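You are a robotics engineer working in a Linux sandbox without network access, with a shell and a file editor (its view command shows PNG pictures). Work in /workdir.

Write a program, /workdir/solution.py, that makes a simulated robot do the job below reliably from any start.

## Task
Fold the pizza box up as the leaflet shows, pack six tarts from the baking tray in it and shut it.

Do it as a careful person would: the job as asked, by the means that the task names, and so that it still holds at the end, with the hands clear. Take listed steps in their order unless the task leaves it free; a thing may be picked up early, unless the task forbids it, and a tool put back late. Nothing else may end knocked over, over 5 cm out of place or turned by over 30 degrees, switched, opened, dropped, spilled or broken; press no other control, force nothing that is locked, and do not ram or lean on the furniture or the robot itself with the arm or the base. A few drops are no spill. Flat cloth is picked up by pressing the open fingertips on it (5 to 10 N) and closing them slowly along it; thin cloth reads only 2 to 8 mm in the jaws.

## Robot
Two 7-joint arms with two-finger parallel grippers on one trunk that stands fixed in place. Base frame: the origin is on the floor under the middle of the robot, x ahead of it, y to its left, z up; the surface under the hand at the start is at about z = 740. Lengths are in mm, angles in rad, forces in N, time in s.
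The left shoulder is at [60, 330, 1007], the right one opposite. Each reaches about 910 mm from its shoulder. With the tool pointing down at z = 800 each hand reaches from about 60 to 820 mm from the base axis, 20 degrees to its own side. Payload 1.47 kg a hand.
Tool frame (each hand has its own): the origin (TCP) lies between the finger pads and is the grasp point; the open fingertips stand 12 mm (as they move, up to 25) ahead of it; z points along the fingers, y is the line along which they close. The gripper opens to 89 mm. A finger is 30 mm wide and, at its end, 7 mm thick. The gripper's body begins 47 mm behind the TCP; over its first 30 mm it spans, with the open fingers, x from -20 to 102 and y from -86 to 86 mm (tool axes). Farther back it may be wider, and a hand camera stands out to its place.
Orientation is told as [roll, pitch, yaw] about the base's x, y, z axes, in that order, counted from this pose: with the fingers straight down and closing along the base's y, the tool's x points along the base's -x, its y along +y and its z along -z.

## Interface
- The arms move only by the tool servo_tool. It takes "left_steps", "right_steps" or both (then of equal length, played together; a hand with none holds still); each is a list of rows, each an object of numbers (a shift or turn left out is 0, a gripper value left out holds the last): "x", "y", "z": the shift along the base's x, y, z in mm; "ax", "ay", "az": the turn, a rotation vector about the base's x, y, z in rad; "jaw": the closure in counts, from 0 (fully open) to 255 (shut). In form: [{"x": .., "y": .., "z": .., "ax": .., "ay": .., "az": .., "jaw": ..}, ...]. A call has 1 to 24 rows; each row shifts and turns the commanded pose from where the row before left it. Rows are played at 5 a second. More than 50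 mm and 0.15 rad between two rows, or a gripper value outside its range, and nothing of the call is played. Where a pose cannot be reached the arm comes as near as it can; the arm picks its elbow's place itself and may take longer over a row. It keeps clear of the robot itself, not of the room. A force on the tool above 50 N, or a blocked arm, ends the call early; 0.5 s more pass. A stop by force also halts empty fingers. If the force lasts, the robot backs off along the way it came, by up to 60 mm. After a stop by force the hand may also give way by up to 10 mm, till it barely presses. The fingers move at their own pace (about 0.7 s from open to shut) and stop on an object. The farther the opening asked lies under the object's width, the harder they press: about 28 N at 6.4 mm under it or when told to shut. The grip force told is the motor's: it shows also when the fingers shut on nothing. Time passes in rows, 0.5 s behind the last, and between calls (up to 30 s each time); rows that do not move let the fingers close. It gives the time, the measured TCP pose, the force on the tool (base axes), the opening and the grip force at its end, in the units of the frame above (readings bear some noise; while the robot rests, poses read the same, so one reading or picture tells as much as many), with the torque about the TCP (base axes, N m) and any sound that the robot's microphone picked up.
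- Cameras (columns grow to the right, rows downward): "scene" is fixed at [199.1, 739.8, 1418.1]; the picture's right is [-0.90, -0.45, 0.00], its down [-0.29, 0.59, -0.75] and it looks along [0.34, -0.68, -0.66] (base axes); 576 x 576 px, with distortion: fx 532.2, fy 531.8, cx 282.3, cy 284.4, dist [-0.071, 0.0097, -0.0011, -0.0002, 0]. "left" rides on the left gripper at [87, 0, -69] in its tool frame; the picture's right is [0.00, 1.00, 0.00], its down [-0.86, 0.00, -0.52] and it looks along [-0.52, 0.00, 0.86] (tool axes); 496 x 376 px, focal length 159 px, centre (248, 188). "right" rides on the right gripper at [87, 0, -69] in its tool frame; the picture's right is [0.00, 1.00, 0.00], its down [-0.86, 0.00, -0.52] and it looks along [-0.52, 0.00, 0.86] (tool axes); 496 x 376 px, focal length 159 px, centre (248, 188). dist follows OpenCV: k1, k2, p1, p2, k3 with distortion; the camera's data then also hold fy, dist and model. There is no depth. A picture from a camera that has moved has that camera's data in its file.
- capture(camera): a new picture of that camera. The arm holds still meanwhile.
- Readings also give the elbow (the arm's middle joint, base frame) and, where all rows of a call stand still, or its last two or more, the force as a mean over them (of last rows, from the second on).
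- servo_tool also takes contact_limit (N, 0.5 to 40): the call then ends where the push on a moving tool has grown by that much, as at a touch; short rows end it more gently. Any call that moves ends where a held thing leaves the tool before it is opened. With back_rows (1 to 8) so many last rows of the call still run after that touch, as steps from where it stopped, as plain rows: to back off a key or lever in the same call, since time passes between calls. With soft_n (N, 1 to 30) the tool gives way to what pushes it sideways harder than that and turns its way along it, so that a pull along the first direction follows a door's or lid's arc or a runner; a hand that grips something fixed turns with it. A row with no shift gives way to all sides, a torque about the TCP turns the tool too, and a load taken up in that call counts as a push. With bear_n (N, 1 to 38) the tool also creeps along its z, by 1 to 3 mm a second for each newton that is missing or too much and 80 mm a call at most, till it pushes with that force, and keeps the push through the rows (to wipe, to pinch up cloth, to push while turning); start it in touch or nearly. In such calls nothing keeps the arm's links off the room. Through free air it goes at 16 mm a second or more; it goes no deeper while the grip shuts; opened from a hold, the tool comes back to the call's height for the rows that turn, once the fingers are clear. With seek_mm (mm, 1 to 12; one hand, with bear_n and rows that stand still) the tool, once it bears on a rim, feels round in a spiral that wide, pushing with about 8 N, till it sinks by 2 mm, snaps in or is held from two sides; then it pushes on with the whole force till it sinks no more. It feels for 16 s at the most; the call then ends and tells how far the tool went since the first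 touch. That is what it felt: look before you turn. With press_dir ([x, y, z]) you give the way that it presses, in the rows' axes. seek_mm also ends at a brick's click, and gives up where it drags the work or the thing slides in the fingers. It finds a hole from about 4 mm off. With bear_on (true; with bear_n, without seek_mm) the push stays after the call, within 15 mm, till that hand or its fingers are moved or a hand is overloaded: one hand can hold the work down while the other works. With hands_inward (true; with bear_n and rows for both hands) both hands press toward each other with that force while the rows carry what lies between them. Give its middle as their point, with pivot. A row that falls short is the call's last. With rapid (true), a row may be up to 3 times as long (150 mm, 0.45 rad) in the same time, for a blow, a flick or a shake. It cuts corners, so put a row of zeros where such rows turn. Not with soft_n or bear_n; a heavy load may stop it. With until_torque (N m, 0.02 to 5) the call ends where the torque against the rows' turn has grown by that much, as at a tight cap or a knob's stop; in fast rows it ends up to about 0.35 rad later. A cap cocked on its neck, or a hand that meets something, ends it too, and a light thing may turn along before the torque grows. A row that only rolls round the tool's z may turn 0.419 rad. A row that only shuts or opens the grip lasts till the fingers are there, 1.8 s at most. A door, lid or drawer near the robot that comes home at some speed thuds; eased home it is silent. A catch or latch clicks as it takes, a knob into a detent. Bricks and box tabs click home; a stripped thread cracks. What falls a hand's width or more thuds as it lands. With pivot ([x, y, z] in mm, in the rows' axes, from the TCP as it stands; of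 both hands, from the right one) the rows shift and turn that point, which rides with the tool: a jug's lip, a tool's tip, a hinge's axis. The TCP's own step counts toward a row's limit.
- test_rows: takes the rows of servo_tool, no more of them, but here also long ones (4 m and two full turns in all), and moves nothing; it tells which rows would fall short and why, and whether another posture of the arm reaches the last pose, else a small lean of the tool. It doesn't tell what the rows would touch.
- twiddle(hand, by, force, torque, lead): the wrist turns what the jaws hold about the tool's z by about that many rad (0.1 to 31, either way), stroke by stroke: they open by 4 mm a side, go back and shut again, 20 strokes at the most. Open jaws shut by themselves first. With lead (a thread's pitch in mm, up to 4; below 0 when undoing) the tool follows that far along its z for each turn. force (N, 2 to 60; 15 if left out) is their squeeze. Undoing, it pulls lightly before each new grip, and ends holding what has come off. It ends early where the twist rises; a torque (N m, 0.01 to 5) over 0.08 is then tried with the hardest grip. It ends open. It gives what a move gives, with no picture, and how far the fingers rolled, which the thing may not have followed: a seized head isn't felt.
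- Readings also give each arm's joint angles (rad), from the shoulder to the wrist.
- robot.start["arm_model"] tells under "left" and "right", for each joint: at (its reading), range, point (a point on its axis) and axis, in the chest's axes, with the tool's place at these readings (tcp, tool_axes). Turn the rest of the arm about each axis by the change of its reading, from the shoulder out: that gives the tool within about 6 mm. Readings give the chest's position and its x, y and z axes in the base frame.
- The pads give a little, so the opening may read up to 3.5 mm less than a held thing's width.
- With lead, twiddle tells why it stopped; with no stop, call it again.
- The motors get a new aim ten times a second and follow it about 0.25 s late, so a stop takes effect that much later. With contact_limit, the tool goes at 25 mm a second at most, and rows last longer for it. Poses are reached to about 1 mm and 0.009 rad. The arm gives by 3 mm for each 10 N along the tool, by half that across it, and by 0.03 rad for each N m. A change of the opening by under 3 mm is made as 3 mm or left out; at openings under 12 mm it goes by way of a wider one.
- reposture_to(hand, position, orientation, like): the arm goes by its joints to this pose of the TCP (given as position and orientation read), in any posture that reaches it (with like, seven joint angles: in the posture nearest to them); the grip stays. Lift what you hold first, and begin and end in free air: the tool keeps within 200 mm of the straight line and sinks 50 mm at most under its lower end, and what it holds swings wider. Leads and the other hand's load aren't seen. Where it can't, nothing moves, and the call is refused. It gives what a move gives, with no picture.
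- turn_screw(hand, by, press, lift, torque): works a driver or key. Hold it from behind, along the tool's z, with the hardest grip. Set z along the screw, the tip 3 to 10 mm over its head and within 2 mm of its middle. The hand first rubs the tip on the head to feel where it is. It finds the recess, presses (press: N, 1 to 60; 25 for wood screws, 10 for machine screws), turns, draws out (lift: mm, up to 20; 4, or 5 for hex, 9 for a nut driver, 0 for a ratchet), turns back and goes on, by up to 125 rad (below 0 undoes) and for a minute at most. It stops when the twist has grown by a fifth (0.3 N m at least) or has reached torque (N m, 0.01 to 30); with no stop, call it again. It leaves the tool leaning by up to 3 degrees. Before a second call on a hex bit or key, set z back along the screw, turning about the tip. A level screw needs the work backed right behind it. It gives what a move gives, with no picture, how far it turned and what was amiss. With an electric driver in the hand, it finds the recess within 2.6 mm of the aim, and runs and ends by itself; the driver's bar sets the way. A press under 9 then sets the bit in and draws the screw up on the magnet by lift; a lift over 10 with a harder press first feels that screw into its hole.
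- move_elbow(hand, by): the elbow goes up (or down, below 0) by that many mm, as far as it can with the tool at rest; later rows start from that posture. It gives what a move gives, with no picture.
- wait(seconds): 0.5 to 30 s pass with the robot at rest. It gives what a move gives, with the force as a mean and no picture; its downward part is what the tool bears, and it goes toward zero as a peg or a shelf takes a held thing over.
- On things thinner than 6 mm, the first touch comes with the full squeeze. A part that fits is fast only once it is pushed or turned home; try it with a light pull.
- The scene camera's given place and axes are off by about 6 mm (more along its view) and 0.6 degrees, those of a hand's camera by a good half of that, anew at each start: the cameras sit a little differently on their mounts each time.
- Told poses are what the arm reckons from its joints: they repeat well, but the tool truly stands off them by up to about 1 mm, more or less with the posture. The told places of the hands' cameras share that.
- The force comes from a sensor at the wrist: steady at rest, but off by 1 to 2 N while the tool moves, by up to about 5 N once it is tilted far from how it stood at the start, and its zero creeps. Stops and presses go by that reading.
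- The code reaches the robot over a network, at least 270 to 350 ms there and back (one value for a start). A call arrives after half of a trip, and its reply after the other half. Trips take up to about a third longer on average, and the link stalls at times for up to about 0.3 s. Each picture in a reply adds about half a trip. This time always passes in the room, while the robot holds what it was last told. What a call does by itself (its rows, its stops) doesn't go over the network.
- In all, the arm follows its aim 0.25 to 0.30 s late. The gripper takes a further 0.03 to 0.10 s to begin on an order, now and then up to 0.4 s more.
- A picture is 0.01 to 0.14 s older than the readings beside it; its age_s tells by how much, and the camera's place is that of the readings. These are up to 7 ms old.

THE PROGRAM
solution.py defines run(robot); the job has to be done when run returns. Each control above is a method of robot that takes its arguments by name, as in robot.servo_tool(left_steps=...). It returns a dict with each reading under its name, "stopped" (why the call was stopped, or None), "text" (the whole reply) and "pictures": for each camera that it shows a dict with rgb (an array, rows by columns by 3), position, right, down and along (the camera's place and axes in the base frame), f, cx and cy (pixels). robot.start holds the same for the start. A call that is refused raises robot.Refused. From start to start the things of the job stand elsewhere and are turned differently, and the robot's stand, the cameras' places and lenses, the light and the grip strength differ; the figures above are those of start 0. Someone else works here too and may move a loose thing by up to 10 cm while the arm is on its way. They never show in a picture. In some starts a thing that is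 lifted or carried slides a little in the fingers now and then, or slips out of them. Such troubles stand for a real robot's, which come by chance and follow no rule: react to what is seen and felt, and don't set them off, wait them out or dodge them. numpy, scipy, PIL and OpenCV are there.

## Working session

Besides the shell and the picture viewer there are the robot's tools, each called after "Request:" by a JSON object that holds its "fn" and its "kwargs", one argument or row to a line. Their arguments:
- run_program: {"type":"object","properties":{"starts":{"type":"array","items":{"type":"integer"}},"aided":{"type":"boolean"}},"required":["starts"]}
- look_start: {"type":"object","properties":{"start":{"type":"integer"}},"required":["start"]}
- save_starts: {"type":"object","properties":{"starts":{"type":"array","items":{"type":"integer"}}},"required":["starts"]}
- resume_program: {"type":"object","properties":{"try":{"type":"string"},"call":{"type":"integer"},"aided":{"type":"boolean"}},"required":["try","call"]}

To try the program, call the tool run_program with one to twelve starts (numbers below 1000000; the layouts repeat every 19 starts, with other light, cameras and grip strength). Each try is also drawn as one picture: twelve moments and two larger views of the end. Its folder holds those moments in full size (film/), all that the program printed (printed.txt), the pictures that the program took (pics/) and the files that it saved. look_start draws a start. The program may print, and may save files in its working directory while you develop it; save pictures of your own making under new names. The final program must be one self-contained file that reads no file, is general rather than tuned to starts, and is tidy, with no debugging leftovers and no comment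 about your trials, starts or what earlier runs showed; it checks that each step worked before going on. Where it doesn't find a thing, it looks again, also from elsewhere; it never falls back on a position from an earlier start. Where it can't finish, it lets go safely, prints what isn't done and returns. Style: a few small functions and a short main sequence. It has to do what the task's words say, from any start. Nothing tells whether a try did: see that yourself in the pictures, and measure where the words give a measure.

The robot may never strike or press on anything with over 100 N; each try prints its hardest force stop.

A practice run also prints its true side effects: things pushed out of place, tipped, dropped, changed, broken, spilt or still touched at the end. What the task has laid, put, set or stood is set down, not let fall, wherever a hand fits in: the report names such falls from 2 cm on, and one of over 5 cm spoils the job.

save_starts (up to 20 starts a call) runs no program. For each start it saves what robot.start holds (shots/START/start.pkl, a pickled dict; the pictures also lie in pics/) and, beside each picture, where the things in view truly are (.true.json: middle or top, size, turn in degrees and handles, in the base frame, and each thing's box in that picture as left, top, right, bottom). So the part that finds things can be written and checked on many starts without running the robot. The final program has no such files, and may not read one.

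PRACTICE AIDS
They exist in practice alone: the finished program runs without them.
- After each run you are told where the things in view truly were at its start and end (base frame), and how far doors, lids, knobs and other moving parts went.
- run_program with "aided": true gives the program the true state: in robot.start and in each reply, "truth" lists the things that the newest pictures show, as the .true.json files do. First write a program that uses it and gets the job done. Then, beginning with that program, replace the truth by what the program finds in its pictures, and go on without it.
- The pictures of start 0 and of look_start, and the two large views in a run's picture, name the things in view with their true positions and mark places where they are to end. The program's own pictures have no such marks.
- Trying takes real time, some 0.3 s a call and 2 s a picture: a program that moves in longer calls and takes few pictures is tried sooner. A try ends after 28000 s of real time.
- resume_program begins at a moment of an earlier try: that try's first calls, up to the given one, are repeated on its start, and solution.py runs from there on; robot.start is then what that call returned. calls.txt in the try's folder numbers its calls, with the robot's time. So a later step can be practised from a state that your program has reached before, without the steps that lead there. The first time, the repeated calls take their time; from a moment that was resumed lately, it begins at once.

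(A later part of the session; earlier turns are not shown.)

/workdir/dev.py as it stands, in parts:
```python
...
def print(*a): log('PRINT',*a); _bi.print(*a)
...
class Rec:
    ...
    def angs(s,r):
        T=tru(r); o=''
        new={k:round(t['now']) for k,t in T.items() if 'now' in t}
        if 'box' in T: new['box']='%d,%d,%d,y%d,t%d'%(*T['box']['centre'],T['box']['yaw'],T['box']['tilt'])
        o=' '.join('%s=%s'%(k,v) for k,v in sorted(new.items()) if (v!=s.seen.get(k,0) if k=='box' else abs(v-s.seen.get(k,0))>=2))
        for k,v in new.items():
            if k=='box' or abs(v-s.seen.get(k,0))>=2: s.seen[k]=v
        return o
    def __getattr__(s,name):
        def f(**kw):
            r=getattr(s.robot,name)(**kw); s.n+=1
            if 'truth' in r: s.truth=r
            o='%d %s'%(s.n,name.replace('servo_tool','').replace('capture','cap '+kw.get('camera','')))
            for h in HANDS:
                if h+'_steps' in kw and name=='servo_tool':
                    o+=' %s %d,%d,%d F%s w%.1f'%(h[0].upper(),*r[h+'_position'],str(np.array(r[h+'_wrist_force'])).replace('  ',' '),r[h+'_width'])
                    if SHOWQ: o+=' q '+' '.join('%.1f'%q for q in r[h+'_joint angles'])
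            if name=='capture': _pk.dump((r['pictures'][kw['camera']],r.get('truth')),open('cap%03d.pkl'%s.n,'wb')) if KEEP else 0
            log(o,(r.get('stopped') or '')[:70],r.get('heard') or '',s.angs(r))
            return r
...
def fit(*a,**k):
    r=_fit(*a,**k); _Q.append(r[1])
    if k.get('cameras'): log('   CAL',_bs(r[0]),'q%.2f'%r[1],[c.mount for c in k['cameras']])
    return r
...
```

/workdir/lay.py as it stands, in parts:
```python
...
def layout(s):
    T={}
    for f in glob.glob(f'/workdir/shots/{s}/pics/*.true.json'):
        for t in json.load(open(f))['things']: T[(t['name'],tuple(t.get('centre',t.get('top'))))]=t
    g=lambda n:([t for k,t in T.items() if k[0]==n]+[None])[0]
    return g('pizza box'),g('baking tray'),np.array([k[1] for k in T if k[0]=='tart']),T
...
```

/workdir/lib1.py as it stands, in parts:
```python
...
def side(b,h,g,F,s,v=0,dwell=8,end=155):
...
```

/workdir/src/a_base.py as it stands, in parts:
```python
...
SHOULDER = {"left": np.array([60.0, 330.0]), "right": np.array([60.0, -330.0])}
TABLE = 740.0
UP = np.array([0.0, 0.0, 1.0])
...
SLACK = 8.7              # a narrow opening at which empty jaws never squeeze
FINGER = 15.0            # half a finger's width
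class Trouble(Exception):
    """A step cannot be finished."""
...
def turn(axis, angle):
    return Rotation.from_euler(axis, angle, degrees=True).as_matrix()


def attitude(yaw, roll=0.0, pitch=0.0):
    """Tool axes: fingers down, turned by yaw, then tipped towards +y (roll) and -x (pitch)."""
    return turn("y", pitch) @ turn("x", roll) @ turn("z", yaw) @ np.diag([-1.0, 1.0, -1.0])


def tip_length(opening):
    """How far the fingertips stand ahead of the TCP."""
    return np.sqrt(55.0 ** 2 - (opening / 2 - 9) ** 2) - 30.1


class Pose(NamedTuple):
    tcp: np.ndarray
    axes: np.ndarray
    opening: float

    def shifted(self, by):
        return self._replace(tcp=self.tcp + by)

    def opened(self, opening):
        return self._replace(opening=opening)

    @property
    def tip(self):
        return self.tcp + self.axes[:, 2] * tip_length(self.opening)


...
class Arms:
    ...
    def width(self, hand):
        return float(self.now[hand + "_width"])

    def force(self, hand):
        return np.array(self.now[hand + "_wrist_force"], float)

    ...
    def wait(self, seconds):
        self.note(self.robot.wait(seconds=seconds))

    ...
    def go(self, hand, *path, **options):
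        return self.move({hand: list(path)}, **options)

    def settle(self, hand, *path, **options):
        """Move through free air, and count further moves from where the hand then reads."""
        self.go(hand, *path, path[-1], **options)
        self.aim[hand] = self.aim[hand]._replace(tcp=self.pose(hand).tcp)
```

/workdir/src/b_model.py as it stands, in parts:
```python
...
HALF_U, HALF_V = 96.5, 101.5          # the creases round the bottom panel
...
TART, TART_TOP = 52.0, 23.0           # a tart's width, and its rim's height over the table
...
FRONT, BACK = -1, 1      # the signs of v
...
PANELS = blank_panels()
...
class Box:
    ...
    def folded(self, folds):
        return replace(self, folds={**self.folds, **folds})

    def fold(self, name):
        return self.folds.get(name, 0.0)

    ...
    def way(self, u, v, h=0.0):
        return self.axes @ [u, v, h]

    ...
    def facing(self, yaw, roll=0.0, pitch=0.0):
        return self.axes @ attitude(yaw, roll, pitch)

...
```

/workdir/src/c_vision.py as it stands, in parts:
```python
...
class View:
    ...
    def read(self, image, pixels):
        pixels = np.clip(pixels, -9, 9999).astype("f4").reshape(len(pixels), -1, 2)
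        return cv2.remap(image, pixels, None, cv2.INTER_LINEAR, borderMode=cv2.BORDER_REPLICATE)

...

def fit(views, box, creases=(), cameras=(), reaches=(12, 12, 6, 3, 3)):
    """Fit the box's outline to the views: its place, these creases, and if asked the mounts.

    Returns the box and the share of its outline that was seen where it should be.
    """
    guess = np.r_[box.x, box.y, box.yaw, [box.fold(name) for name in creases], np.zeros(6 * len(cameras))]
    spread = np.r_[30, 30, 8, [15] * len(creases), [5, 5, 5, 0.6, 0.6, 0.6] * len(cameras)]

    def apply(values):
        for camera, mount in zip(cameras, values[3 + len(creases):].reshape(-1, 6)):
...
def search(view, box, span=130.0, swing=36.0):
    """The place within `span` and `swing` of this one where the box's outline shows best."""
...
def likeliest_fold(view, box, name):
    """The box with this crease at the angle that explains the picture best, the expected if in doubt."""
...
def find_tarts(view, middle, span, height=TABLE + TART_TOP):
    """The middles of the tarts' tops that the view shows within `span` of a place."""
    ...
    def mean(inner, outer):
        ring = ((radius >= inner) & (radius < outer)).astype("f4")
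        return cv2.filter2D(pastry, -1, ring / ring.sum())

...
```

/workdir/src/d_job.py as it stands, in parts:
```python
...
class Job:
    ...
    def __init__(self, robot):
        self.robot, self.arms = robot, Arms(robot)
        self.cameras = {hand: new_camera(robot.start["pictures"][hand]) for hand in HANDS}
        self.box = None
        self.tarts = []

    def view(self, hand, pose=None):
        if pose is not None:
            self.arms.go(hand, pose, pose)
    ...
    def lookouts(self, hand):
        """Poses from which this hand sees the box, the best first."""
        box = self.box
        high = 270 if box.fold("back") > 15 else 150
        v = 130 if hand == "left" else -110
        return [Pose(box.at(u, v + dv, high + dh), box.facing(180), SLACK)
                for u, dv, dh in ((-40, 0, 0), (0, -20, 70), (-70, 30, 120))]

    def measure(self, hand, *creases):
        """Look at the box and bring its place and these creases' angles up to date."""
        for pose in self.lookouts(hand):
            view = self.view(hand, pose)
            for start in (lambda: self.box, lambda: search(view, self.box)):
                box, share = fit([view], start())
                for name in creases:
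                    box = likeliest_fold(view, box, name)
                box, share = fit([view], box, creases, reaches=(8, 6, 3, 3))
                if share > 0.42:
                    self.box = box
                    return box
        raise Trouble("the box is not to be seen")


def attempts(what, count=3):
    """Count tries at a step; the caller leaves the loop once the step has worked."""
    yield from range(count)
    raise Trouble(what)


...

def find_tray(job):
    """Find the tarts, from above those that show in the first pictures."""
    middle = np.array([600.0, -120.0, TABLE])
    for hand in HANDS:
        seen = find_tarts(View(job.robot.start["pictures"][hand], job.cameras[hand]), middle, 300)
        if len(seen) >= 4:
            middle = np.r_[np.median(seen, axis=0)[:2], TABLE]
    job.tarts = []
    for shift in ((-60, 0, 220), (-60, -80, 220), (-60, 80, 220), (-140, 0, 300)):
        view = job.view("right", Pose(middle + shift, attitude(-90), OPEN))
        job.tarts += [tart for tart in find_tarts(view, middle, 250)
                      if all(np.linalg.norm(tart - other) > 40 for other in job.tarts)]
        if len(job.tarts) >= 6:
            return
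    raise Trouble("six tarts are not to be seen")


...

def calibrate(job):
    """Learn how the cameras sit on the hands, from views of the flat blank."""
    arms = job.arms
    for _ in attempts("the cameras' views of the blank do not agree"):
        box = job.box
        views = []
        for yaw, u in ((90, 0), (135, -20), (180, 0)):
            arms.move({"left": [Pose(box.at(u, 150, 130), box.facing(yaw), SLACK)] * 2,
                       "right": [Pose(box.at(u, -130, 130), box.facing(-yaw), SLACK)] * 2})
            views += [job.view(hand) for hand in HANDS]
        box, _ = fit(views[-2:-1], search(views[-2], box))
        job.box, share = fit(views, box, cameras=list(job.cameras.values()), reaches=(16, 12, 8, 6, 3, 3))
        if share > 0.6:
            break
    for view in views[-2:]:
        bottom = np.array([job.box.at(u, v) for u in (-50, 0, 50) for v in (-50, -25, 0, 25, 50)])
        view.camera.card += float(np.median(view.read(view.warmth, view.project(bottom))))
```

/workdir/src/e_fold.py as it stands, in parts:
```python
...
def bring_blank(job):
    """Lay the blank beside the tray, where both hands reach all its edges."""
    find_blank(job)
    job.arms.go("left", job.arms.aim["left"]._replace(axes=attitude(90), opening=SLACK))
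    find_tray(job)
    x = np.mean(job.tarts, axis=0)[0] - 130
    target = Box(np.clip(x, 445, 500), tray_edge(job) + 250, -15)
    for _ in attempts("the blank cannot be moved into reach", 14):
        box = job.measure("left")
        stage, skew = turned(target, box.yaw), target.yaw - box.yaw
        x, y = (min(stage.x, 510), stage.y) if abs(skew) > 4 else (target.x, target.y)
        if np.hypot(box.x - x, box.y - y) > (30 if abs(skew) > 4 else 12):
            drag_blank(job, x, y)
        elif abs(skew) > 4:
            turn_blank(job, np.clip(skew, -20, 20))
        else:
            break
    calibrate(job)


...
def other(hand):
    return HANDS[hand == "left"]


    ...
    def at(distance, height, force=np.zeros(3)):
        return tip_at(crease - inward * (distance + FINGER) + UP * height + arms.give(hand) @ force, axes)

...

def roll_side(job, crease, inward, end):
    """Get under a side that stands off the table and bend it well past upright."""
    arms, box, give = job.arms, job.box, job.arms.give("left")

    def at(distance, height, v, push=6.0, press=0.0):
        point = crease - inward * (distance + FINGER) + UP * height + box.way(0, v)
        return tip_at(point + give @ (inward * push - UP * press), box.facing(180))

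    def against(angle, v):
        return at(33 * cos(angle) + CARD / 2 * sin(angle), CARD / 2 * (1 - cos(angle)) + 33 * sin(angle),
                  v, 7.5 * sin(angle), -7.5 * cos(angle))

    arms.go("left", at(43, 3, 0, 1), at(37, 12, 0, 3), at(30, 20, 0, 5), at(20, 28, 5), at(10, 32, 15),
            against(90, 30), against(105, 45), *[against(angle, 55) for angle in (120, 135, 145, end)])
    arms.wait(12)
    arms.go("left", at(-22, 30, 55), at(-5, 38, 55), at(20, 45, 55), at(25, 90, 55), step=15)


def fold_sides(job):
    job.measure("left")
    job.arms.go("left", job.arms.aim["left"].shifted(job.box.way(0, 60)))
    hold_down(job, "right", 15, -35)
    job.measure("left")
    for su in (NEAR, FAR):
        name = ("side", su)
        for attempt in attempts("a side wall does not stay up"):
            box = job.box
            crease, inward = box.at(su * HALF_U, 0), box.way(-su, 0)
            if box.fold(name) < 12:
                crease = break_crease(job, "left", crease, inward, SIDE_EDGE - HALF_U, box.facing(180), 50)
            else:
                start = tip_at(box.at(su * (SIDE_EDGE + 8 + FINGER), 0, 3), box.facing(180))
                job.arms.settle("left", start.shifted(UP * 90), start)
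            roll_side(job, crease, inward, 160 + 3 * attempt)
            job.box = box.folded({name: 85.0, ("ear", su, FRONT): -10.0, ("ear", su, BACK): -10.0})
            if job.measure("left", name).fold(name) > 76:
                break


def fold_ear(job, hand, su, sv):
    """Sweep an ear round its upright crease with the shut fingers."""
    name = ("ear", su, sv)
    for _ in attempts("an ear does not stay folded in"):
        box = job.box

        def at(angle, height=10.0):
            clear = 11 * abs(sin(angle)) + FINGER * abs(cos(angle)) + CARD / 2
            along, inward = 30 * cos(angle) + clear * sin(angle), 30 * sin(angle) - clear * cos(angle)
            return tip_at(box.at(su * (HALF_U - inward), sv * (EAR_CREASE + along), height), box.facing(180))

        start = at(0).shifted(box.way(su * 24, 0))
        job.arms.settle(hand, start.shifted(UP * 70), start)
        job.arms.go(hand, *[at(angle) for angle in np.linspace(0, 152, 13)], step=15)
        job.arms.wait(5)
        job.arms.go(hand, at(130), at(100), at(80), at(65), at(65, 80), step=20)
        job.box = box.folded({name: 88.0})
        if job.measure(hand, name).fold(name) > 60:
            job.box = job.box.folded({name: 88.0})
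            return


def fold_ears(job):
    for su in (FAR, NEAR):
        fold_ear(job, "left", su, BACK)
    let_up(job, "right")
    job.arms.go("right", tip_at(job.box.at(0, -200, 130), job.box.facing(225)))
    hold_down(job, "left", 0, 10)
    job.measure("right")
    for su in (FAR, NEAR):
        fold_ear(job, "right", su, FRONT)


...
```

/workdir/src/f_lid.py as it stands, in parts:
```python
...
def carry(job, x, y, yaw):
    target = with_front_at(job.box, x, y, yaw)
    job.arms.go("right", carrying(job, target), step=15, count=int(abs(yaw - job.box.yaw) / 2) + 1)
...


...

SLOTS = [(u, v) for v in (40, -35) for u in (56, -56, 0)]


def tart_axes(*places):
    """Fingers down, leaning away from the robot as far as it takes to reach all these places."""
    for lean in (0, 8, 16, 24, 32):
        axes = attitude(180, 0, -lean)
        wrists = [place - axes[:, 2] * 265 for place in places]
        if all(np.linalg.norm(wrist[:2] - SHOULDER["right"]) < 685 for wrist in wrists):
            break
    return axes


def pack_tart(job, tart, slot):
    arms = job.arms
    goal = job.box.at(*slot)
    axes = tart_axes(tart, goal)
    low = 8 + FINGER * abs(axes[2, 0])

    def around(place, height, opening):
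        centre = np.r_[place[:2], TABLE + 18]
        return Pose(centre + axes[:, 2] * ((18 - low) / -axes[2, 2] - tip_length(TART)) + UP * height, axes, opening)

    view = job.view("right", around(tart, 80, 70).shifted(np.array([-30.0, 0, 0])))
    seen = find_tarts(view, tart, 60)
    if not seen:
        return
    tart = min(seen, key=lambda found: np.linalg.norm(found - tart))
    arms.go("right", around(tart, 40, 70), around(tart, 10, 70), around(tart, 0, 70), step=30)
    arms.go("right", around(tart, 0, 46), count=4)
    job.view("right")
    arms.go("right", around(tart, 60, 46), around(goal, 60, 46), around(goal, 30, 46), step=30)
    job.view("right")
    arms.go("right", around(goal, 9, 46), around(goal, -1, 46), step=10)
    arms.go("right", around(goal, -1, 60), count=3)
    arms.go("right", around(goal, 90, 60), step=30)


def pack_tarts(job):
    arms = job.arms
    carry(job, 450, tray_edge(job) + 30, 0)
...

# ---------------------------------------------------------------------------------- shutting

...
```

```bash
cd /workdir && python3 - <<'E'
s=open('src/a_base.py').read()
s=s.replace('''    def force(self, hand):''','''    def squeeze(self, hand):
        return float(self.now[hand + "_gripper_force"])

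    def force(self, hand):''')
open('src/a_base.py','w').write(s)

s=open('src/c_vision.py').read()
s=s.replace('''def fit(views, box, creases=(), cameras=(), reaches=(12, 12, 6, 3, 3)):
    """Fit the box's outline to the views: its place, these creases, and if asked the mounts.''','''def fit(views, box, creases=(), cameras=(), reaches=(12, 12, 6, 3, 3)):
    """Fit the box's outline to the views: its place, and if asked these creases and the mounts.''')
open('src/c_vision.py','w').write(s)

s=open('src/d_job.py').read()
s=s.replace('''        self.box = None
        self.tarts = []
''','''        self.box = None
        self.tray = []           # where the tarts were first seen
        self.packed = []         # the slots of the box that have been filled
        self.holder = None       # the hand that holds the box
''')
a=s.index('    def measure'); b=s.index('def attempts')
s=s[:a]+'''    def measure(self, hand, *creases):
        """Look at the box and bring it up to date; these creases may be far from where they were."""
        for pose in self.lookouts(hand):
            view = self.view(hand, pose)
            for moved in (False, True):
                box, share = fit([view], search(view, self.box) if moved else self.box)
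                for name in creases:
                    box = likeliest_fold(view, box, name)
                box, share = fit([view], box, box.loose(creases), reaches=(8, 6, 3, 3))
                if share > 0.45:
                    self.box = box
                    return box
        raise Trouble("the box is not to be seen")


'''+s[b:]
a=s.index('def find_tray'); b=s.index('def calibrate')
s=s[:a]+'''def near(point, others, distance):
    return any(np.linalg.norm(point[:2] - other[:2]) < distance for other in others)


def survey(job, wanted):
    """Look over the table until two views agree on so many tarts that are not packed yet."""
    packed = [job.box.at(*slot) for slot in job.packed]
    middle = np.mean(job.tray, axis=0)[:2] if job.tray else np.array([620.0, -120.0])
    sightings, tarts = [], []
    for dx, dy, height in ((-60, -30, 230), (-50, 50, 230), (-110, 140, 290), (-20, -90, 260),
                           (-150, -40, 290), (-60, 0, 330), (-160, 220, 300)):
        station = np.array([min(middle[0] + dx, 630), middle[1] + dy, TABLE + height])
        view = job.view("right", Pose(station, attitude(180), SLACK))
        seen = [tart for tart in find_tarts(view, middle, 330) if not near(tart, packed, 20)]
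        tarts += [tart for tart in seen if near(tart, sightings, 15) and not near(tart, tarts, 35)]
        sightings += seen
        if len(tarts) >= wanted:
            break
        if seen and not job.tray:
            middle = np.median(sightings, axis=0)[:2]
    return tarts


def find_tray(job):
    job.arms.go("right", job.arms.aim["right"]._replace(axes=attitude(-90), opening=SLACK))
    tarts = survey(job, 6)
    if len(tarts) < 6:
        raise Trouble("six tarts are not to be seen")
    job.tray = sorted(tarts, key=lambda tart: np.linalg.norm(tart - np.median(tarts, axis=0)))[:6]


def tray_edge(job):
    """The y of the tray's edge on the box's side."""
    return max(tart[1] for tart in job.tray) + 45


'''+s[b:]
s=s.replace('''        for yaw, u in ((90, 0), (135, -20), (180, 0)):''','''        for yaw, u in ((180, 0), (135, -20), (90, 0)):''').replace("box, _ = fit(views[-2:-1], search(views[-2], box))","box, _ = fit(views[:1], search(views[0], box))").replace("for view in views[-2:]:","for view in views[:2]:")
open('src/d_job.py','w').write(s)

s=open('src/b_model.py').read()
s=s.replace('''    @property
    def axes(self):''','''    def loose(self, others=()):
        """The creases that have been bent and are not locked, and these others."""
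        locked = ("front", "top", "inner", "side") if self.fold("inner") > 80 else ()
        return [name for name in PANELS if name in others or name in self.folds
                and name not in locked and name[0] not in locked]

    @property
    def axes(self):''')
open('src/b_model.py','w').write(s)

s=open('src/e_fold.py').read()
s=s.replace("x = np.mean(job.tarts, axis=0)[0] - 130","x = np.mean(job.tray, axis=0)[0] - 130")
s=s.replace('''    arms.go("left", at(43, 3, 0, 1), at(37, 12, 0, 3), at(30, 20, 0, 5), at(20, 28, 5), at(10, 32, 15),
            against(90, 30), against(105, 45), *[against(angle, 55) for angle in (120, 135, 145, end)])
    arms.wait(12)
''','''    free = arms.force("left")
    arms.go("left", at(43, 3, 0, 1), at(37, 12, 0, 3), at(30, 20, 0, 5), at(20, 28, 5), at(10, 32, 15),
            against(90, 30), against(105, 45), *[against(angle, 55) for angle in (120, 135, 145, 152)])
    for _ in range(2):
        felt = np.linalg.norm(arms.force("left") - free)
        arms.go("left", arms.aim["left"].shifted(give @ (0.5 * inward - UP) * np.clip(push - felt, -5, 5)), count=2)
    arms.wait(10)
''').replace("def roll_side(job, crease, inward, end):","def roll_side(job, crease, inward, push):").replace("160 + 3 * attempt","19 + 2 * attempt")
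s=s.replace('''("ear", su, FRONT): -10.0, ("ear", su, BACK): -10.0''','''("ear", su, FRONT): -15.0, ("ear", su, BACK): -15.0''').replace("box.folded({name: 85.0,","box.folded({name: 88.0,")
a=s.index("        start = at(0).shifted(box.way(su * 24, 0))"); b=s.index("def fold_ears")
s=s[:a]+'''        arms.settle(hand, at(-60, 80), at(-60, 55))
        swept = arms.go(hand, *[at(angle) for angle in np.linspace(-60, 152, 15)], touch=8)
        if swept:
            arms.wait(5)
            arms.go(hand, at(130), at(100), at(80), at(65), step=20)
            job.box = box.folded({name: 88.0})
        arms.go(hand, arms.aim[hand].shifted(UP * 70), step=20)
        if job.measure(hand, name).fold(name) > 60 and swept:
            return


'''+s[b:]
s=s.replace('''    name = ("ear", su, sv)
''','''    arms, name = job.arms, ("ear", su, sv)
''')
open('src/e_fold.py','w').write(s)

s=open('src/f_lid.py').read()
a=s.index('SLOTS = '); b=s.index('# ---------------------------------------------------------------------------------- shutting')
s=s[:a]+'''SLOTS = [(u, v) for v in (40, -35) for u in (56, -56, 0)]
AROUND, HOLDING, LETTING_GO = 70.0, 46.0, 60.0      # the jaws' openings at a tart


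def tart_axes(*places):
    """Fingers down, leaning away from the robot as far as it takes to reach all these places."""
    for lean in (0, 8, 16, 24, 32):
        axes = attitude(180, 0, -lean)
        wrists = [place - axes[:, 2] * 265 for place in places]
        if all(np.linalg.norm(wrist[:2] - SHOULDER["right"]) < 685 for wrist in wrists):
            break
    return axes


def at_tart(place, axes, height, opening):
    """The pose that has a tart between the jaws, when it is so high above this place on the tray."""
    tips = 8 + FINGER * abs(axes[2, 0])
    centre = np.r_[place[:2], TABLE + 18 + height]
    return Pose(centre + axes[:, 2] * ((18 - tips) / -axes[2, 2] - tip_length(TART)), axes, opening)


def finger_room(box, tart, others, twist):
    """How clear the open fingers stay of the other tarts and the walls, with the hand turned so."""
    corners = [tart + turn("z", twist) @ [x, y, 0] for x in (-FINGER, 0, FINGER) for y in (-39, 39)]
    gaps = [np.linalg.norm((corner - other)[:2]) - TART / 2 - 4 for corner in corners for other in others]
    walls = [abs(np.abs((corner - box.at(0, 0)) @ box.axes)[:2].max() - HALF_U) - 18 for corner in corners]
    return min(gaps + walls)


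def choose_tart(job, tarts):
    """The tart that is easiest to take, and the turn of the hand for it."""
    def ease(choice):
        tart, twist = choice
        others = [other for other in tarts if other is not tart] + [job.box.at(*slot) for slot in job.packed]
        return min(finger_room(job.box, tart, others, twist), 5) - abs(twist) / 30 - tart[0] / 1000

    return max(((tart, twist) for tart in tarts for twist in range(-75, 76, 15)), key=ease)


def tart_near(job, place, height=0.0):
    """Where the right hand's camera sees the tart that should be at this place, or None."""
    seen = find_tarts(job.view("right"), place, 60, TABLE + TART_TOP + height)
    seen = [tart for tart in seen if near(tart, [place], 22)]
    return seen[0] if seen else None


def holds_tart(arms):
    return 40 < arms.width("right") < 54 and arms.squeeze("right") > 0.9


def take_tart(job, tart, axes):
    """Follow a tart down by eye, take it gently and lift it. True if it is in the jaws."""
    arms = job.arms
    for height in (75, 28):
        arms.go("right", *[at_tart(tart, axes, height, AROUND)] * 2, step=30)
        tart = tart_near(job, tart)
        if tart is None:
            return False
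    if arms.go("right", at_tart(tart, axes, 25, AROUND), at_tart(tart, axes, 0, AROUND), step=4, touch=2.5):
        arms.go("right", at_tart(tart, axes, 0, HOLDING), count=4)
    arms.go("right", arms.aim["right"].shifted(UP * 57), step=15)
    return holds_tart(arms)


def set_tart(job, slot, axes):
    """Carry the tart over the wall and set it down. True if it did not get lost on the way."""
    arms, goal = job.arms, job.box.at(*slot)
    arms.go("right", at_tart(goal, axes, 57, HOLDING), at_tart(goal, axes, 30, HOLDING), step=25)
    seen = tart_near(job, goal, 30)
    if not holds_tart(arms):
        return False
    if seen is not None:
        goal = 2 * goal - seen
    arms.go("right", at_tart(goal, axes, 28, HOLDING), at_tart(goal, axes, -3, HOLDING), step=5, touch=3)
    arms.go("right", arms.aim["right"].opened(LETTING_GO), count=3)
    return True


def pack_tarts(job):
    arms = job.arms
    carry(job, 440, tray_edge(job) + 40, 0)
    arms.go("left", Pose(job.box.at(-50, 300, 300), job.box.facing(180, -30), SLACK))
    arms.go("right", arms.aim["right"].opened(40), count=3)
    for _ in attempts("not all six tarts are packed", 16):
        arms.go("right", arms.aim["right"].shifted(UP * 80), step=25)
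        job.measure("right")
        free = [slot for slot in SLOTS if slot not in job.packed]
        if not free:
            return
        tarts = survey(job, len(free))
        if not tarts:
            continue
        tart, twist = choose_tart(job, tarts)
        axes = tart_axes(tart, job.box.at(*free[0]))
        if take_tart(job, tart, turn("z", twist) @ axes) and set_tart(job, free[0], axes):
            job.packed.append(free[0])


'''+s[b:]
open('src/f_lid.py','w').write(s)

s=open('dev.py').read()
s=s.replace("""o+=' %s %d,%d,%d F%s w%.1f'%(h[0].upper(),*r[h+'_position'],str(np.array(r[h+'_wrist_force'])).replace('  ',' '),r[h+'_width'])""","""o+=' %s %d,%d,%d F%s w%.1f'%(h[0].upper(),*r[h+'_position'],','.join('%.0f'%(x+0) if abs(x)>=.5 else '0' for x in r[h+'_wrist_force']),r[h+'_width'])
                    if 40<r[h+'_width']<54: o+=' g%.1f'%r[h+'_gripper_force']""")
s=s.replace("(r.get('stopped') or '')[:70]","(r.get('stopped') or '').replace('stopped in ','STOP ').replace(' hand','').replace('the ','')[:48]")
s=s.replace("        if 'box' in T: new['box']","        for t in r.get('truth',[]):\n            if t['name']=='tart':\n                c=np.array(t['centre']); K=s.__dict__.setdefault('tarts',[])\n                if not any(np.linalg.norm(c-k)<3 and abs(t['tilt']-tl)<8 for k,tl in K): K.append((c,t['tilt'])); o+=' T(%d,%d,%d%s)'%(*c,' t%d'%t['tilt'] if t['tilt']>4 else '')\n        if 'box' in T: new['box']").replace("        o=' '.join('%s=%s'","        o+=' '+' '.join('%s=%s'")
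open('dev.py','w').write(s)
E
python3 - <<'E'
exec(open('/workdir/lay.py').read())
b,t,ta,T=layout(0); print([v for k,v in T.items() if k[0]=='tart'][0]); print(t)
E
./mk
```

```text
{'name': 'tart', 'centre': [659.0, -205.0, 754.0], 'size': [52.0, 52.0, 20.0], 'yaw': 14.0, 'tilt': 0, 'foot_top_z': [744.0, 763.0], 'box': [126, 203, 146, 219]}
{'name': 'baking tray', 'centre': [576.0, -162.0, 744.0], 'size': [165.0, 260.0, 8.0], 'yaw': 89.0, 'tilt': 0, 'foot_top_z': [740.0, 748.0], 'box': [92, 135, 182, 221]}
```

Request:
{"fn": "run_program", "kwargs": {
  "starts": [0,6,7],
  "aided": true
}}

```text
start 0: the program ran to its end; ended at 101 s after 52 calls; force stops 1, the hardest at 50 N; side effects: pizza box is still touched; pizza box left side is still touched; picture: runs/059_start0/film.png
truly, at the start (base frame, mm): pizza box middle [590.0, 131.0, 741.0], turned 0.0 degrees; tart middle [659.0, -205.0, 754.0], turned 14.0 degrees; pizza box inside top [590.0, 132.0, 743.0], turned 0.0 degrees; tart middle [661.0, -122.0, 754.0], turned -43.0 degrees; tart middle [493.0, -118.0, 754.0], turned 89.0 degrees; tart middle [577.0, -120.0, 754.0], turned -157.0 degrees; tart middle [491.0, -201.0, 754.0], turned 146.0 degrees; tart middle [575.0, -203.0, 754.0], turned -100.0 degrees; pizza box left side middle [471.0, 130.0, 741.0], turned to 0.0 degrees (shut 90.0, open 0.0); baking tray middle [576.0, -162.0, 744.0], turned 89.0 degrees; pizza box left front ear middle [472.0, 3.0, 741.0], turned to -0.0 degrees (shut 90.0, open 0.0); pizza box left back ear middle [471.0, 254.0, 741.0], turned to 0.0 degrees (shut 90.0, open 0.0); rinse arm middle [655.0, -360.0, 762.0], turned 0.0 degrees; wash nozzle middle [545.0, -515.0, 764.0],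 turned -90.0 degrees; wash arm middle [655.0, -435.0, 764.0], turned 0.0 degrees; pizza box front wall middle [591.0, 6.0, 741.0], turned to -0.0 degrees (shut 90.0, open 0.0)
truly, at the end (base frame, mm): pizza box middle [471.0, 166.0, 741.0], turned -15.0 degrees; tart middle [659.0, -205.0, 754.0], turned 14.0 degrees; pizza box inside top [471.0, 167.0, 743.0], turned -15.0 degrees; tart middle [661.0, -122.0, 754.0], turned -43.0 degrees; tart middle [577.0, -120.0, 754.0], turned -157.0 degrees; tart middle [575.0, -203.0, 754.0], turned -100.0 degrees; pizza box left side middle [366.0, 194.0, 760.0], turned to 56.7 degrees (shut 90.0, open 0.0); pizza box front wall middle [438.0, 46.0, 742.0], turned to 0.2 degrees (shut 90.0, open 0.0); pizza box wall top middle [431.0, 21.0, 742.0], turned to 0.0 degrees (shut 90.0, open 0.0); pizza box left back ear middle [399.0, 314.0, 760.0], turned to 0.1 degrees (shut 90.0, open 0.0); pizza box left front ear middle [333.0, 72.0, 760.0], turned to 0.0 degrees (shut 90.0, open 0.0); pizza box inner wall middle [425.0, -4.0, 742.0], turned to -0.0 degrees (shut 90.0, open 0.0); pizza box right side middle [586.0, 134.0, 742.0], turned to 0.3 degrees (shut 90.0, open 0.0); pizza box right front ear middle [552.0, 12.0, 742.0], turned to 0.2 degrees (shut 90.0, open 0.0); pizza box back wall middle [504.0, 285.0, 741.0], turned to 0.0 degrees (shut 90.0, open 0.0); pizza box right back ear middle [618.0, 253.0, 742.0], turned to 0.2 degrees (shut 90.0, open 0.0)
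truly, parts that move: pizza box left side turns from 90 (shut) to 0 (open) degrees: 0 at the start, 0 to 57.9 on the way, 56.7 at the end; pizza box left front ear turns from 90 (shut) to 0 (open) degrees: -0 at the start, -0 to -0 on the way, 0 at the end; pizza box left back ear turns from 90 (shut) to 0 (open) degrees: 0 at the start, 0 to 0.1 on the way, 0.1 at the end; pizza box front wall turns from 90 (shut) to 0 (open) degrees: -0 at the start, -0 to 0.2 on the way, 0.2 at the end; pizza box inner wall turns from 90 (shut) to 0 (open) degrees: 0 at the start, 0 to 0 on the way, -0 at the end; pizza box wall top turns from 90 (shut) to 0 (open) degrees: 0 at the start, 0 to 0 on the way, 0 at the end; pizza box right front ear turns from 90 (shut) to 0 (open) degrees: -0 at the start, -0 to 0.2 on the way, 0.2 at the end; pizza box back wall turns from 90 (shut) to 0 (open) degrees: -0 at the start, -0 to -0 on the way, 0 at the end

start 6: the program ran to its end; ended at 174 s after 94 calls; force stops 0; side effects: none; picture: runs/059_start6/film.png
truly, at the start (base frame, mm): pizza box middle [474.0, 272.0, 742.0], turned 39.0 degrees; tart middle [678.0, 34.0, 754.0], turned -37.0 degrees; pizza box inside top [473.0, 273.0, 743.0], turned 39.0 degrees; tart middle [511.0, 20.0, 754.0], turned 95.0 degrees; tart middle [602.0, -55.0, 754.0], turned -94.0 degrees; tart middle [518.0, -63.0, 754.0], turned 152.0 degrees; tart middle [595.0, 27.0, 754.0], turned -151.0 degrees; tart middle [686.0, -48.0, 754.0], turned 20.0 degrees; rinse arm middle [605.0, -210.0, 762.0], turned 0.0 degrees; pizza box left side middle [381.0, 196.0, 742.0], turned to 0.0 degrees (shut 90.0, open 0.0); baking tray middle [598.0, -14.0, 744.0], turned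 95.0 degrees; pizza box left back ear middle [303.0, 292.0, 742.0], turned to 0.0 degrees (shut 90.0, open 0.0); wash arm middle [605.0, -285.0, 764.0], turned 0.0 degrees; pizza box back wall middle [395.0, 368.0, 741.0], turned to -0.0 degrees (shut 90.0, open 0.0); pizza box left front ear middle [462.0, 99.0, 742.0], turned to 0.0 degrees (shut 90.0, open 0.0); pizza box front wall middle [552.0, 176.0, 741.0], turned to -0.0 degrees (shut 90.0, open 0.0)
truly, at the end (base frame, mm): pizza box middle [426.0, 331.0, 742.0], turned 23.0 degrees; tart middle [678.0, 34.0, 754.0], turned -37.0 degrees; pizza box inside top [425.0, 333.0, 743.0], turned 23.0 degrees; tart middle [511.0, 20.0, 754.0], turned 95.0 degrees; tart middle [602.0, -55.0, 754.0], turned -94.0 degrees; tart middle [518.0, -63.0, 754.0], turned 152.0 degrees; tart middle [595.0, 27.0, 754.0], turned -151.0 degrees; tart middle [686.0, -48.0, 754.0], turned 20.0 degrees; pizza box right front ear middle [585.0, 261.0, 742.0], turned to 0.1 degrees (shut 90.0, open 0.0); pizza box right side middle [536.0, 378.0, 742.0], turned to -0.0 degrees (shut 90.0, open 0.0); pizza box front wall middle [474.0, 217.0, 742.0], turned to 0.0 degrees (shut 90.0, open 0.0); pizza box wall top middle [484.0, 193.0, 742.0], turned to -0.0 degrees (shut 90.0, open 0.0); pizza box inner wall middle [494.0, 170.0, 742.0], turned to -0.0 degrees (shut 90.0, open 0.0); pizza box right back ear middle [488.0, 492.0, 742.0], turned to 0.2 degrees (shut 90.0, open 0.0); baking tray middle [598.0, -14.0, 744.0], turned 95.0 degrees; pizza box leaflet middle [862.0, 232.0, 873.0], turned -94.0 degrees
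truly, parts that move: pizza box left side turns from 90 (shut) to 0 (open) degrees: 0 at the start, 0 to 0.2 on the way, 0.2 at the end; pizza box left back ear turns from 90 (shut) to 0 (open) degrees: 0 at the start, 0 to 0.1 on the way, 0.1 at the end; pizza box back wall turns from 90 (shut) to 0 (open) degrees: -0 at the start, -0 to -0 on the way, -0 at the end; pizza box left front ear turns from 90 (shut) to 0 (open) degrees: 0 at the start, 0 to 0 on the way, -0 at the end; pizza box front wall turns from 90 (shut) to 0 (open) degrees: -0 at the start, -0 to 0.1 on the way, 0 at the end; pizza box inner wall turns from 90 (shut) to 0 (open) degrees: 0 at the start, 0 to 0 on the way, -0 at the end; pizza box wall top turns from 90 (shut) to 0 (open) degrees: -0 at the start, -0 to -0 on the way, -0 at the end; pizza box right front ear turns from 90 (shut) to 0 (open) degrees: -0 at the start, -0 to 0.1 on the way, 0.1 at the end

start 7: the program ran to its end; ended at 382 s after 172 calls; force stops 0; side effects: pizza box is still touched; picture: runs/059_start7/film.png
truly, at the start (base frame, mm): pizza box middle [576.0, 196.0, 741.0], turned -3.0 degrees; tart middle [712.0, -80.0, 754.0], turned -157.0 degrees; pizza box inside top [576.0, 198.0, 743.0], turned -3.0 degrees; tart middle [628.0, -79.0, 754.0], turned 89.0 degrees; tart middle [796.0, -81.0, 754.0], turned -43.0 degrees; tart middle [711.0, -163.0, 754.0], turned -100.0 degrees; tart middle [795.0, -164.0, 754.0], turned 14.0 degrees; tart middle [627.0, -162.0, 754.0], turned 146.0 degrees; pizza box left side middle [457.0, 203.0, 741.0], turned to 0.0 degrees (shut 90.0, open 0.0); pizza box left front ear middle [449.0, 77.0, 741.0], turned to -0.0 degrees (shut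 90.0, open 0.0); pizza box left back ear middle [465.0, 327.0, 741.0], turned to 0.0 degrees (shut 90.0, open 0.0); rinse arm middle [705.0, -310.0, 762.0], turned 0.0 degrees; pizza box inner wall middle [565.0, 21.0, 741.0], turned to 0.0 degrees (shut 90.0, open 0.0); baking tray middle [711.0, -121.0, 744.0], turned 89.0 degrees; wash nozzle middle [595.0, -465.0, 764.0], turned -90.0 degrees; pizza box front wall middle [568.0, 72.0, 741.0], turned to -0.0 degrees (shut 90.0, open 0.0)
truly, at the end (base frame, mm): pizza box middle [498.0, 214.0, 741.0], turned -15.0 degrees; tart middle [712.0, -80.0, 754.0], turned -157.0 degrees; pizza box inside top [498.0, 215.0, 743.0], turned -15.0 degrees; tart middle [628.0, -79.0, 754.0], turned 89.0 degrees; tart middle [796.0, -81.0, 754.0], turned -43.0 degrees; tart middle [711.0, -163.0, 754.0], turned -100.0 degrees; tart middle [795.0, -164.0, 754.0], turned 14.0 degrees; tart middle [627.0, -162.0, 754.0], turned 146.0 degrees; pizza box left front ear middle [404.0, 136.0, 767.0], turned to 87.9 degrees (shut 90.0, open 0.0); pizza box front wall middle [466.0, 93.0, 742.0], turned to 0.5 degrees (shut 90.0, open 0.0); pizza box right front ear middle [538.0, 100.0, 764.0], turned to 88.1 degrees (shut 90.0, open 0.0); pizza box left back ear middle [452.0, 328.0, 767.0], turned to 88.5 degrees (shut 90.0, open 0.0); pizza box left side middle [402.0, 239.0, 764.0], turned to 83.4 degrees (shut 90.0, open 0.0); pizza box back wall middle [530.0, 334.0, 741.0], turned to 0.2 degrees (shut 90.0, open 0.0); pizza box right back ear middle [593.0, 291.0, 764.0], turned to 87.9 degrees (shut 90.0, open 0.0); pizza box right side middle [591.0, 189.0, 764.0], turned to 89.0 degrees (shut 90.0, open 0.0)
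truly, parts that move: pizza box left side turns from 90 (shut) to 0 (open) degrees: 0 at the start, 0 to 144.1 on the way, 83.4 at the end; pizza box left front ear turns from 90 (shut) to 0 (open) degrees: -0 at the start, -22.7 to 150.9 on the way, 87.9 at the end; pizza box left back ear turns from 90 (shut) to 0 (open) degrees: 0 at the start, -22.7 to 151 on the way, 88.5 at the end; pizza box inner wall turns from 90 (shut) to 0 (open) degrees: 0 at the start, -0.6 to 0 on the way, -0.6 at the end; pizza box front wall turns from 90 (shut) to 0 (open) degrees: -0 at the start, -0 to 0.7 on the way, 0.5 at the end; pizza box wall top turns from 90 (shut) to 0 (open) degrees: 0 at the start, -0.5 to 0 on the way, -0.4 at the end; pizza box right front ear turns from 90 (shut) to 0 (open) degrees: -0 at the start, -69.4 to 150.5 on the way, 88.1 at the end; pizza box back wall turns from 90 (shut) to 0 (open) degrees: -0 at the start, -0 to 0.2 on the way, 0.2 at the end
```

```bash
cd /workdir && W=130; export W; ./lg 059 0 | tail -22; ./lg 059 6 | sed -n '2,62p' | grep -v cap; ./lg 059 7 | tail -75 | grep -v 'cap '
```

```text
40  R 448,116,770 F-1,-3,28 w7.9    
41  R 448,116,770 F-1,-1,33 w7.9    
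42  L 441,308,890 F0,0,0 w9.2    
43 cap left    
   MEAS left 448.7,174.0,y-14.5  err 0.7 1.0 0.5  q0.87
44  L 290,214,769 F0,0,0 w9.2    
45  L 290,214,765 F-1,1,5 w9.2    
46  L 297,213,765 F-12,4,6 w9.2 R 447,116,770 F5,-4,35 w9.2    
47  L 314,208,801 F-13,7,10 w9.2    LS=52 box=449,173,741,y-15,t0
48  L 289,214,768 F0,0,0 w9.2 R 448,116,769 F-0,-1,33 w8.8    LS=23
49  L 344,224,799 F0,2,-2 w9.2 STOP row 8 (right): force on tool passed its lim   LS=58 box=470,166,742,y-15,t0
=== FAIL             ^^^^^^^^^^^^^^^^^^^^^^^^^^^^^^^^^^^^^^^^^^^^^^^^^^^^^^^^^^^^^^^^^^^^^^^^^^^^^^^^^^^^^^^^^^^
  File "solution.py", line 186, in go
    return self.move({hand: list(path)}, **options)
           ~~~~~~~~~^^^^^^^^^^^^^^^^^^^^^^^^^^^^^^^
  File "solution.py", line 176, in move
    raise Trouble("a move was stopped: " + stop)
<run_path>.Trouble: a move was stopped: stopped in row 8 (right hand): the force on the tool passed its limit at 50 N (the reading

50 cap left    box=471,166,741,y-15,t0
51 cap right    
52 cap scene    
=== STEP 0 bring the blank into reach call 0
   CAL 474.3,270.8,y39.6  q0.98 [array([-0. ,  1.8, -3.3, -0. , -0.1, -0.1])]
1  L 403,227,1045 F0,0,0 w8.8    T(678,34,754) T(511,20,754) T(602,-55,754) T(518,-63,754) T(595,27,754) T(686,-48,754) box=474,27
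2  R 446,-123,1003 F0,0,0 w9.2    
3  R 560,-149,969 F0,0,0 w9.2    
5  R 553,36,969 F0,0,0 w9.2    
7  L 361,344,889 F0,0,0 w8.8    
   MEAS left 471.9,275.6,y39.6  err -2.1 3.6 0.6  q0.79
9  L 450,277,771 F0,0,0 w8.8    
10  L 449,278,768 F-1,0,9 w8.8    box=474,272,741,y39,t0
11  L 449,281,768 F0,0,1 w8.8 STOP row 1 (left): force on tool changed by as m   box=475,276,741,y40,t0
12  L 450,281,793 F0,0,0 w8.8    
13  L 396,461,890 F0,0,0 w8.8    
   MEAS left 474.6,277.2,y39.7  err -0.4 1.2 -0.3  q0.86
15  L 453,279,772 F0,0,0 w9.2    
16  L 452,280,768 F-1,0,9 w8.8    
17  L 454,285,768 F-1,0,1 w8.8 STOP row 1 (left): force on tool changed by as m   box=478,281,741,y40,t0
18  L 453,285,793 F0,0,0 w8.8    
19  L 396,462,890 F0,0,0 w8.8    
   MEAS left 477.2,282.3,y39.9  err -0.8 1.3 -0.1  q0.86
21  L 456,285,771 F0,0,0 w8.8    
22  L 455,285,768 F-1,0,8 w8.8    
23  L 456,289,768 F0,0,1 w9.2 STOP row 1 (left): force on tool changed by as m   box=480,284,741,y40,t0
24  L 456,289,792 F0,0,0 w8.8    
25  L 396,462,889 F0,0,0 w8.8    
   MEAS left 479.5,286.1,y40.0  err -0.5 2.1 0.0  q0.85
27  L 459,289,771 F0,0,0 w8.8    
28  L 457,290,768 F-1,-1,8 w8.8    
29  L 458,295,768 F-1,0,1 w9.2 STOP row 1 (left): force on tool changed by as m   box=483,289,741,y40,t0
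30  L 458,294,793 F0,0,0 w8.8    
31  L 396,462,890 F0,0,0 w8.8    
   MEAS left 482.0,291.3,y40.1  err -1.0 2.3 0.1  q0.87
33  L 462,294,772 F0,0,0 w8.8    
34  L 461,294,768 F0,-2,8 w9.2    
35  L 461,299,768 F-1,0,1 w9.2 STOP row 1 (left): force on tool changed by as m   box=485,294,741,y40,t0
36  L 461,300,792 F0,0,0 w8.8    
37  L 395,463,889 F0,0,0 w8.8    
   MEAS left 484.1,295.9,y40.3  err -0.9 1.9 0.3  q0.86
39  L 464,301,772 F0,0,0 w9.2    
40  L 462,301,768 F-2,1,9 w9.2    
41  L 465,315,768 F-1,0,2 w9.2 STOP row 1 (left): force on tool changed by as m   box=490,305,741,y40,t0
42  L 466,314,793 F0,0,0 w8.8    
43  L 396,462,889 F0,0,0 w8.8    
   MEAS left 489.7,306.6,y40.5  err -0.3 1.6 0.5  q0.88
45  L 471,312,772 F0,0,0 w9.2    
46  L 470,312,768 F0,-1,9 w9.2    
47  L 472,322,768 F0,0,0 w8.8 STOP row 1 (left): force on tool changed by as m   box=494,315,741,y41,t0
48  L 472,321,793 F0,0,0 w8.8    
49  L 394,463,889 F0,0,0 w8.8    
   MEAS left 493.6,316.8,y40.6  err -0.4 1.8 -0.4  q0.89
51  L 474,323,772 F0,0,0 w8.8    
110  R 447,20,894 F0,0,0 w8.0    
111  L 504,241,775 F1,1,1 w8.0    
112  L 503,241,770 F-3,1,30 w8.0    
113  L 502,241,770 F2,-0,32 w8.0    
114  R 431,118,890 F0,0,0 w8.0    
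   MEAS right 498.5,213.2,y-15.0  err 0.5 -0.8 -0.0  q0.77
116  R 600,83,819 F0,0,0 w8.0    
117  R 539,118,775 F-1,0,1 w8.0    RF=150
118 wait    
119  R 539,70,775 F0,0,0 w8.0    RF=88
120  R 539,71,845 F0,0,0 w8.0    
121  R 430,117,890 F0,0,0 w8.0    
   MEAS right 498.5,212.9,y-15.1  err 0.5 -1.1 -0.1 ('ear', 1, -1)=88 q0.79
123  R 345,153,820 F0,0,0 w8.0    
124  R 414,152,774 F1,-0,0 w8.0    LF=151
125 wait    
126  R 391,110,774 F0,0,0 w8.0    LF=88
127  R 391,111,844 F0,0,0 w8.0    
128  R 431,117,889 F0,0,0 w8.0    
   MEAS right 498.5,213.1,y-15.1  err 0.5 -0.9 -0.1 ('ear', -1, -1)=88 q0.76
=== STEP 3 fold and lock the front wall call 129
130  R 444,11,863 F0,0,1 w8.0    
131  R 442,2,768 F0,0,0 w8.0    
132  R 441,3,765 F0,-1,4 w8.0    
133  L 502,241,770 F1,4,32 w8.3 R 443,9,765 F-1,-5,6 w8.0    
134  R 449,43,835 F0,0,0 w8.0    
135  L 502,241,770 F0,1,33 w8.0 R 441,1,768 F0,0,0 w8.0    
136  R 444,11,772 F0,0,0 w0.0    
137  R 444,22,774 F0,0,0 w0.0    
138  R 444,25,783 F0,0,0 w0.0    
139  R 445,30,794 F0,0,0 w0.0    
140  R 447,38,806 F0,0,0 w0.0    
141  R 450,48,817 F0,0,0 w0.0    
142  R 453,57,823 F0,0,0 w0.0    
143  R 458,71,829 F0,0,1 w0.0    
144  R 462,85,830 F0,0,0 w0.0    
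145  R 465,98,827 F0,0,0 w0.0    
146  R 468,105,829 F0,0,0 w0.0    
147  R 470,113,829 F0,0,0 w0.0    
148  R 474,128,827 F0,0,0 w0.0    
149  R 477,138,823 F0,0,0 w0.0    
150  R 479,146,817 F0,0,0 w0.0    
151  R 479,147,813 F0,0,0 w0.0    
152  R 472,120,810 F0,0,0 w54.7    
153  R 472,122,801 F0,0,1 w54.7    
154  R 472,124,795 F0,0,0 w54.7    
155  R 474,127,790 F0,0,0 w47.7 g0.0    
156  R 474,129,784 F0,0,0 w42.9 g0.0    
157  R 473,129,779 F0,0,0 w37.8    
158  R 473,127,773 F0,0,0 w32.6    
159  R 472,126,768 F0,0,0 w28.8    
160  R 474,127,768 F0,0,1 w28.8    
161  R 474,125,768 F0,0,0 w21.8    
162  R 473,122,769 F0,0,0 w16.6    
163  R 472,119,769 F0,0,0 w10.9    
164  R 472,118,769 F0,0,0 w0.0    
165  R 472,119,770 F0,0,0 w28.8    
166  R 472,118,844 F0,0,0 w28.8    
167  R 472,121,817 F0,0,0 w0.0    
168  R 466,113,787 F0,0,1 w0.0    
169  R 473,121,836 F0,0,0 w0.0    
=== FAIL Traceback (most recent call last):
  File "solution.py", line 1257, in run
    step(job)
    ~~~~^^^^^
  File "solution.py", line 892, in fold_front
    raise Trouble("the front wall's tabs have not clicked home")
<run_path>.Trouble: the front wall's tabs have not clicked home
```

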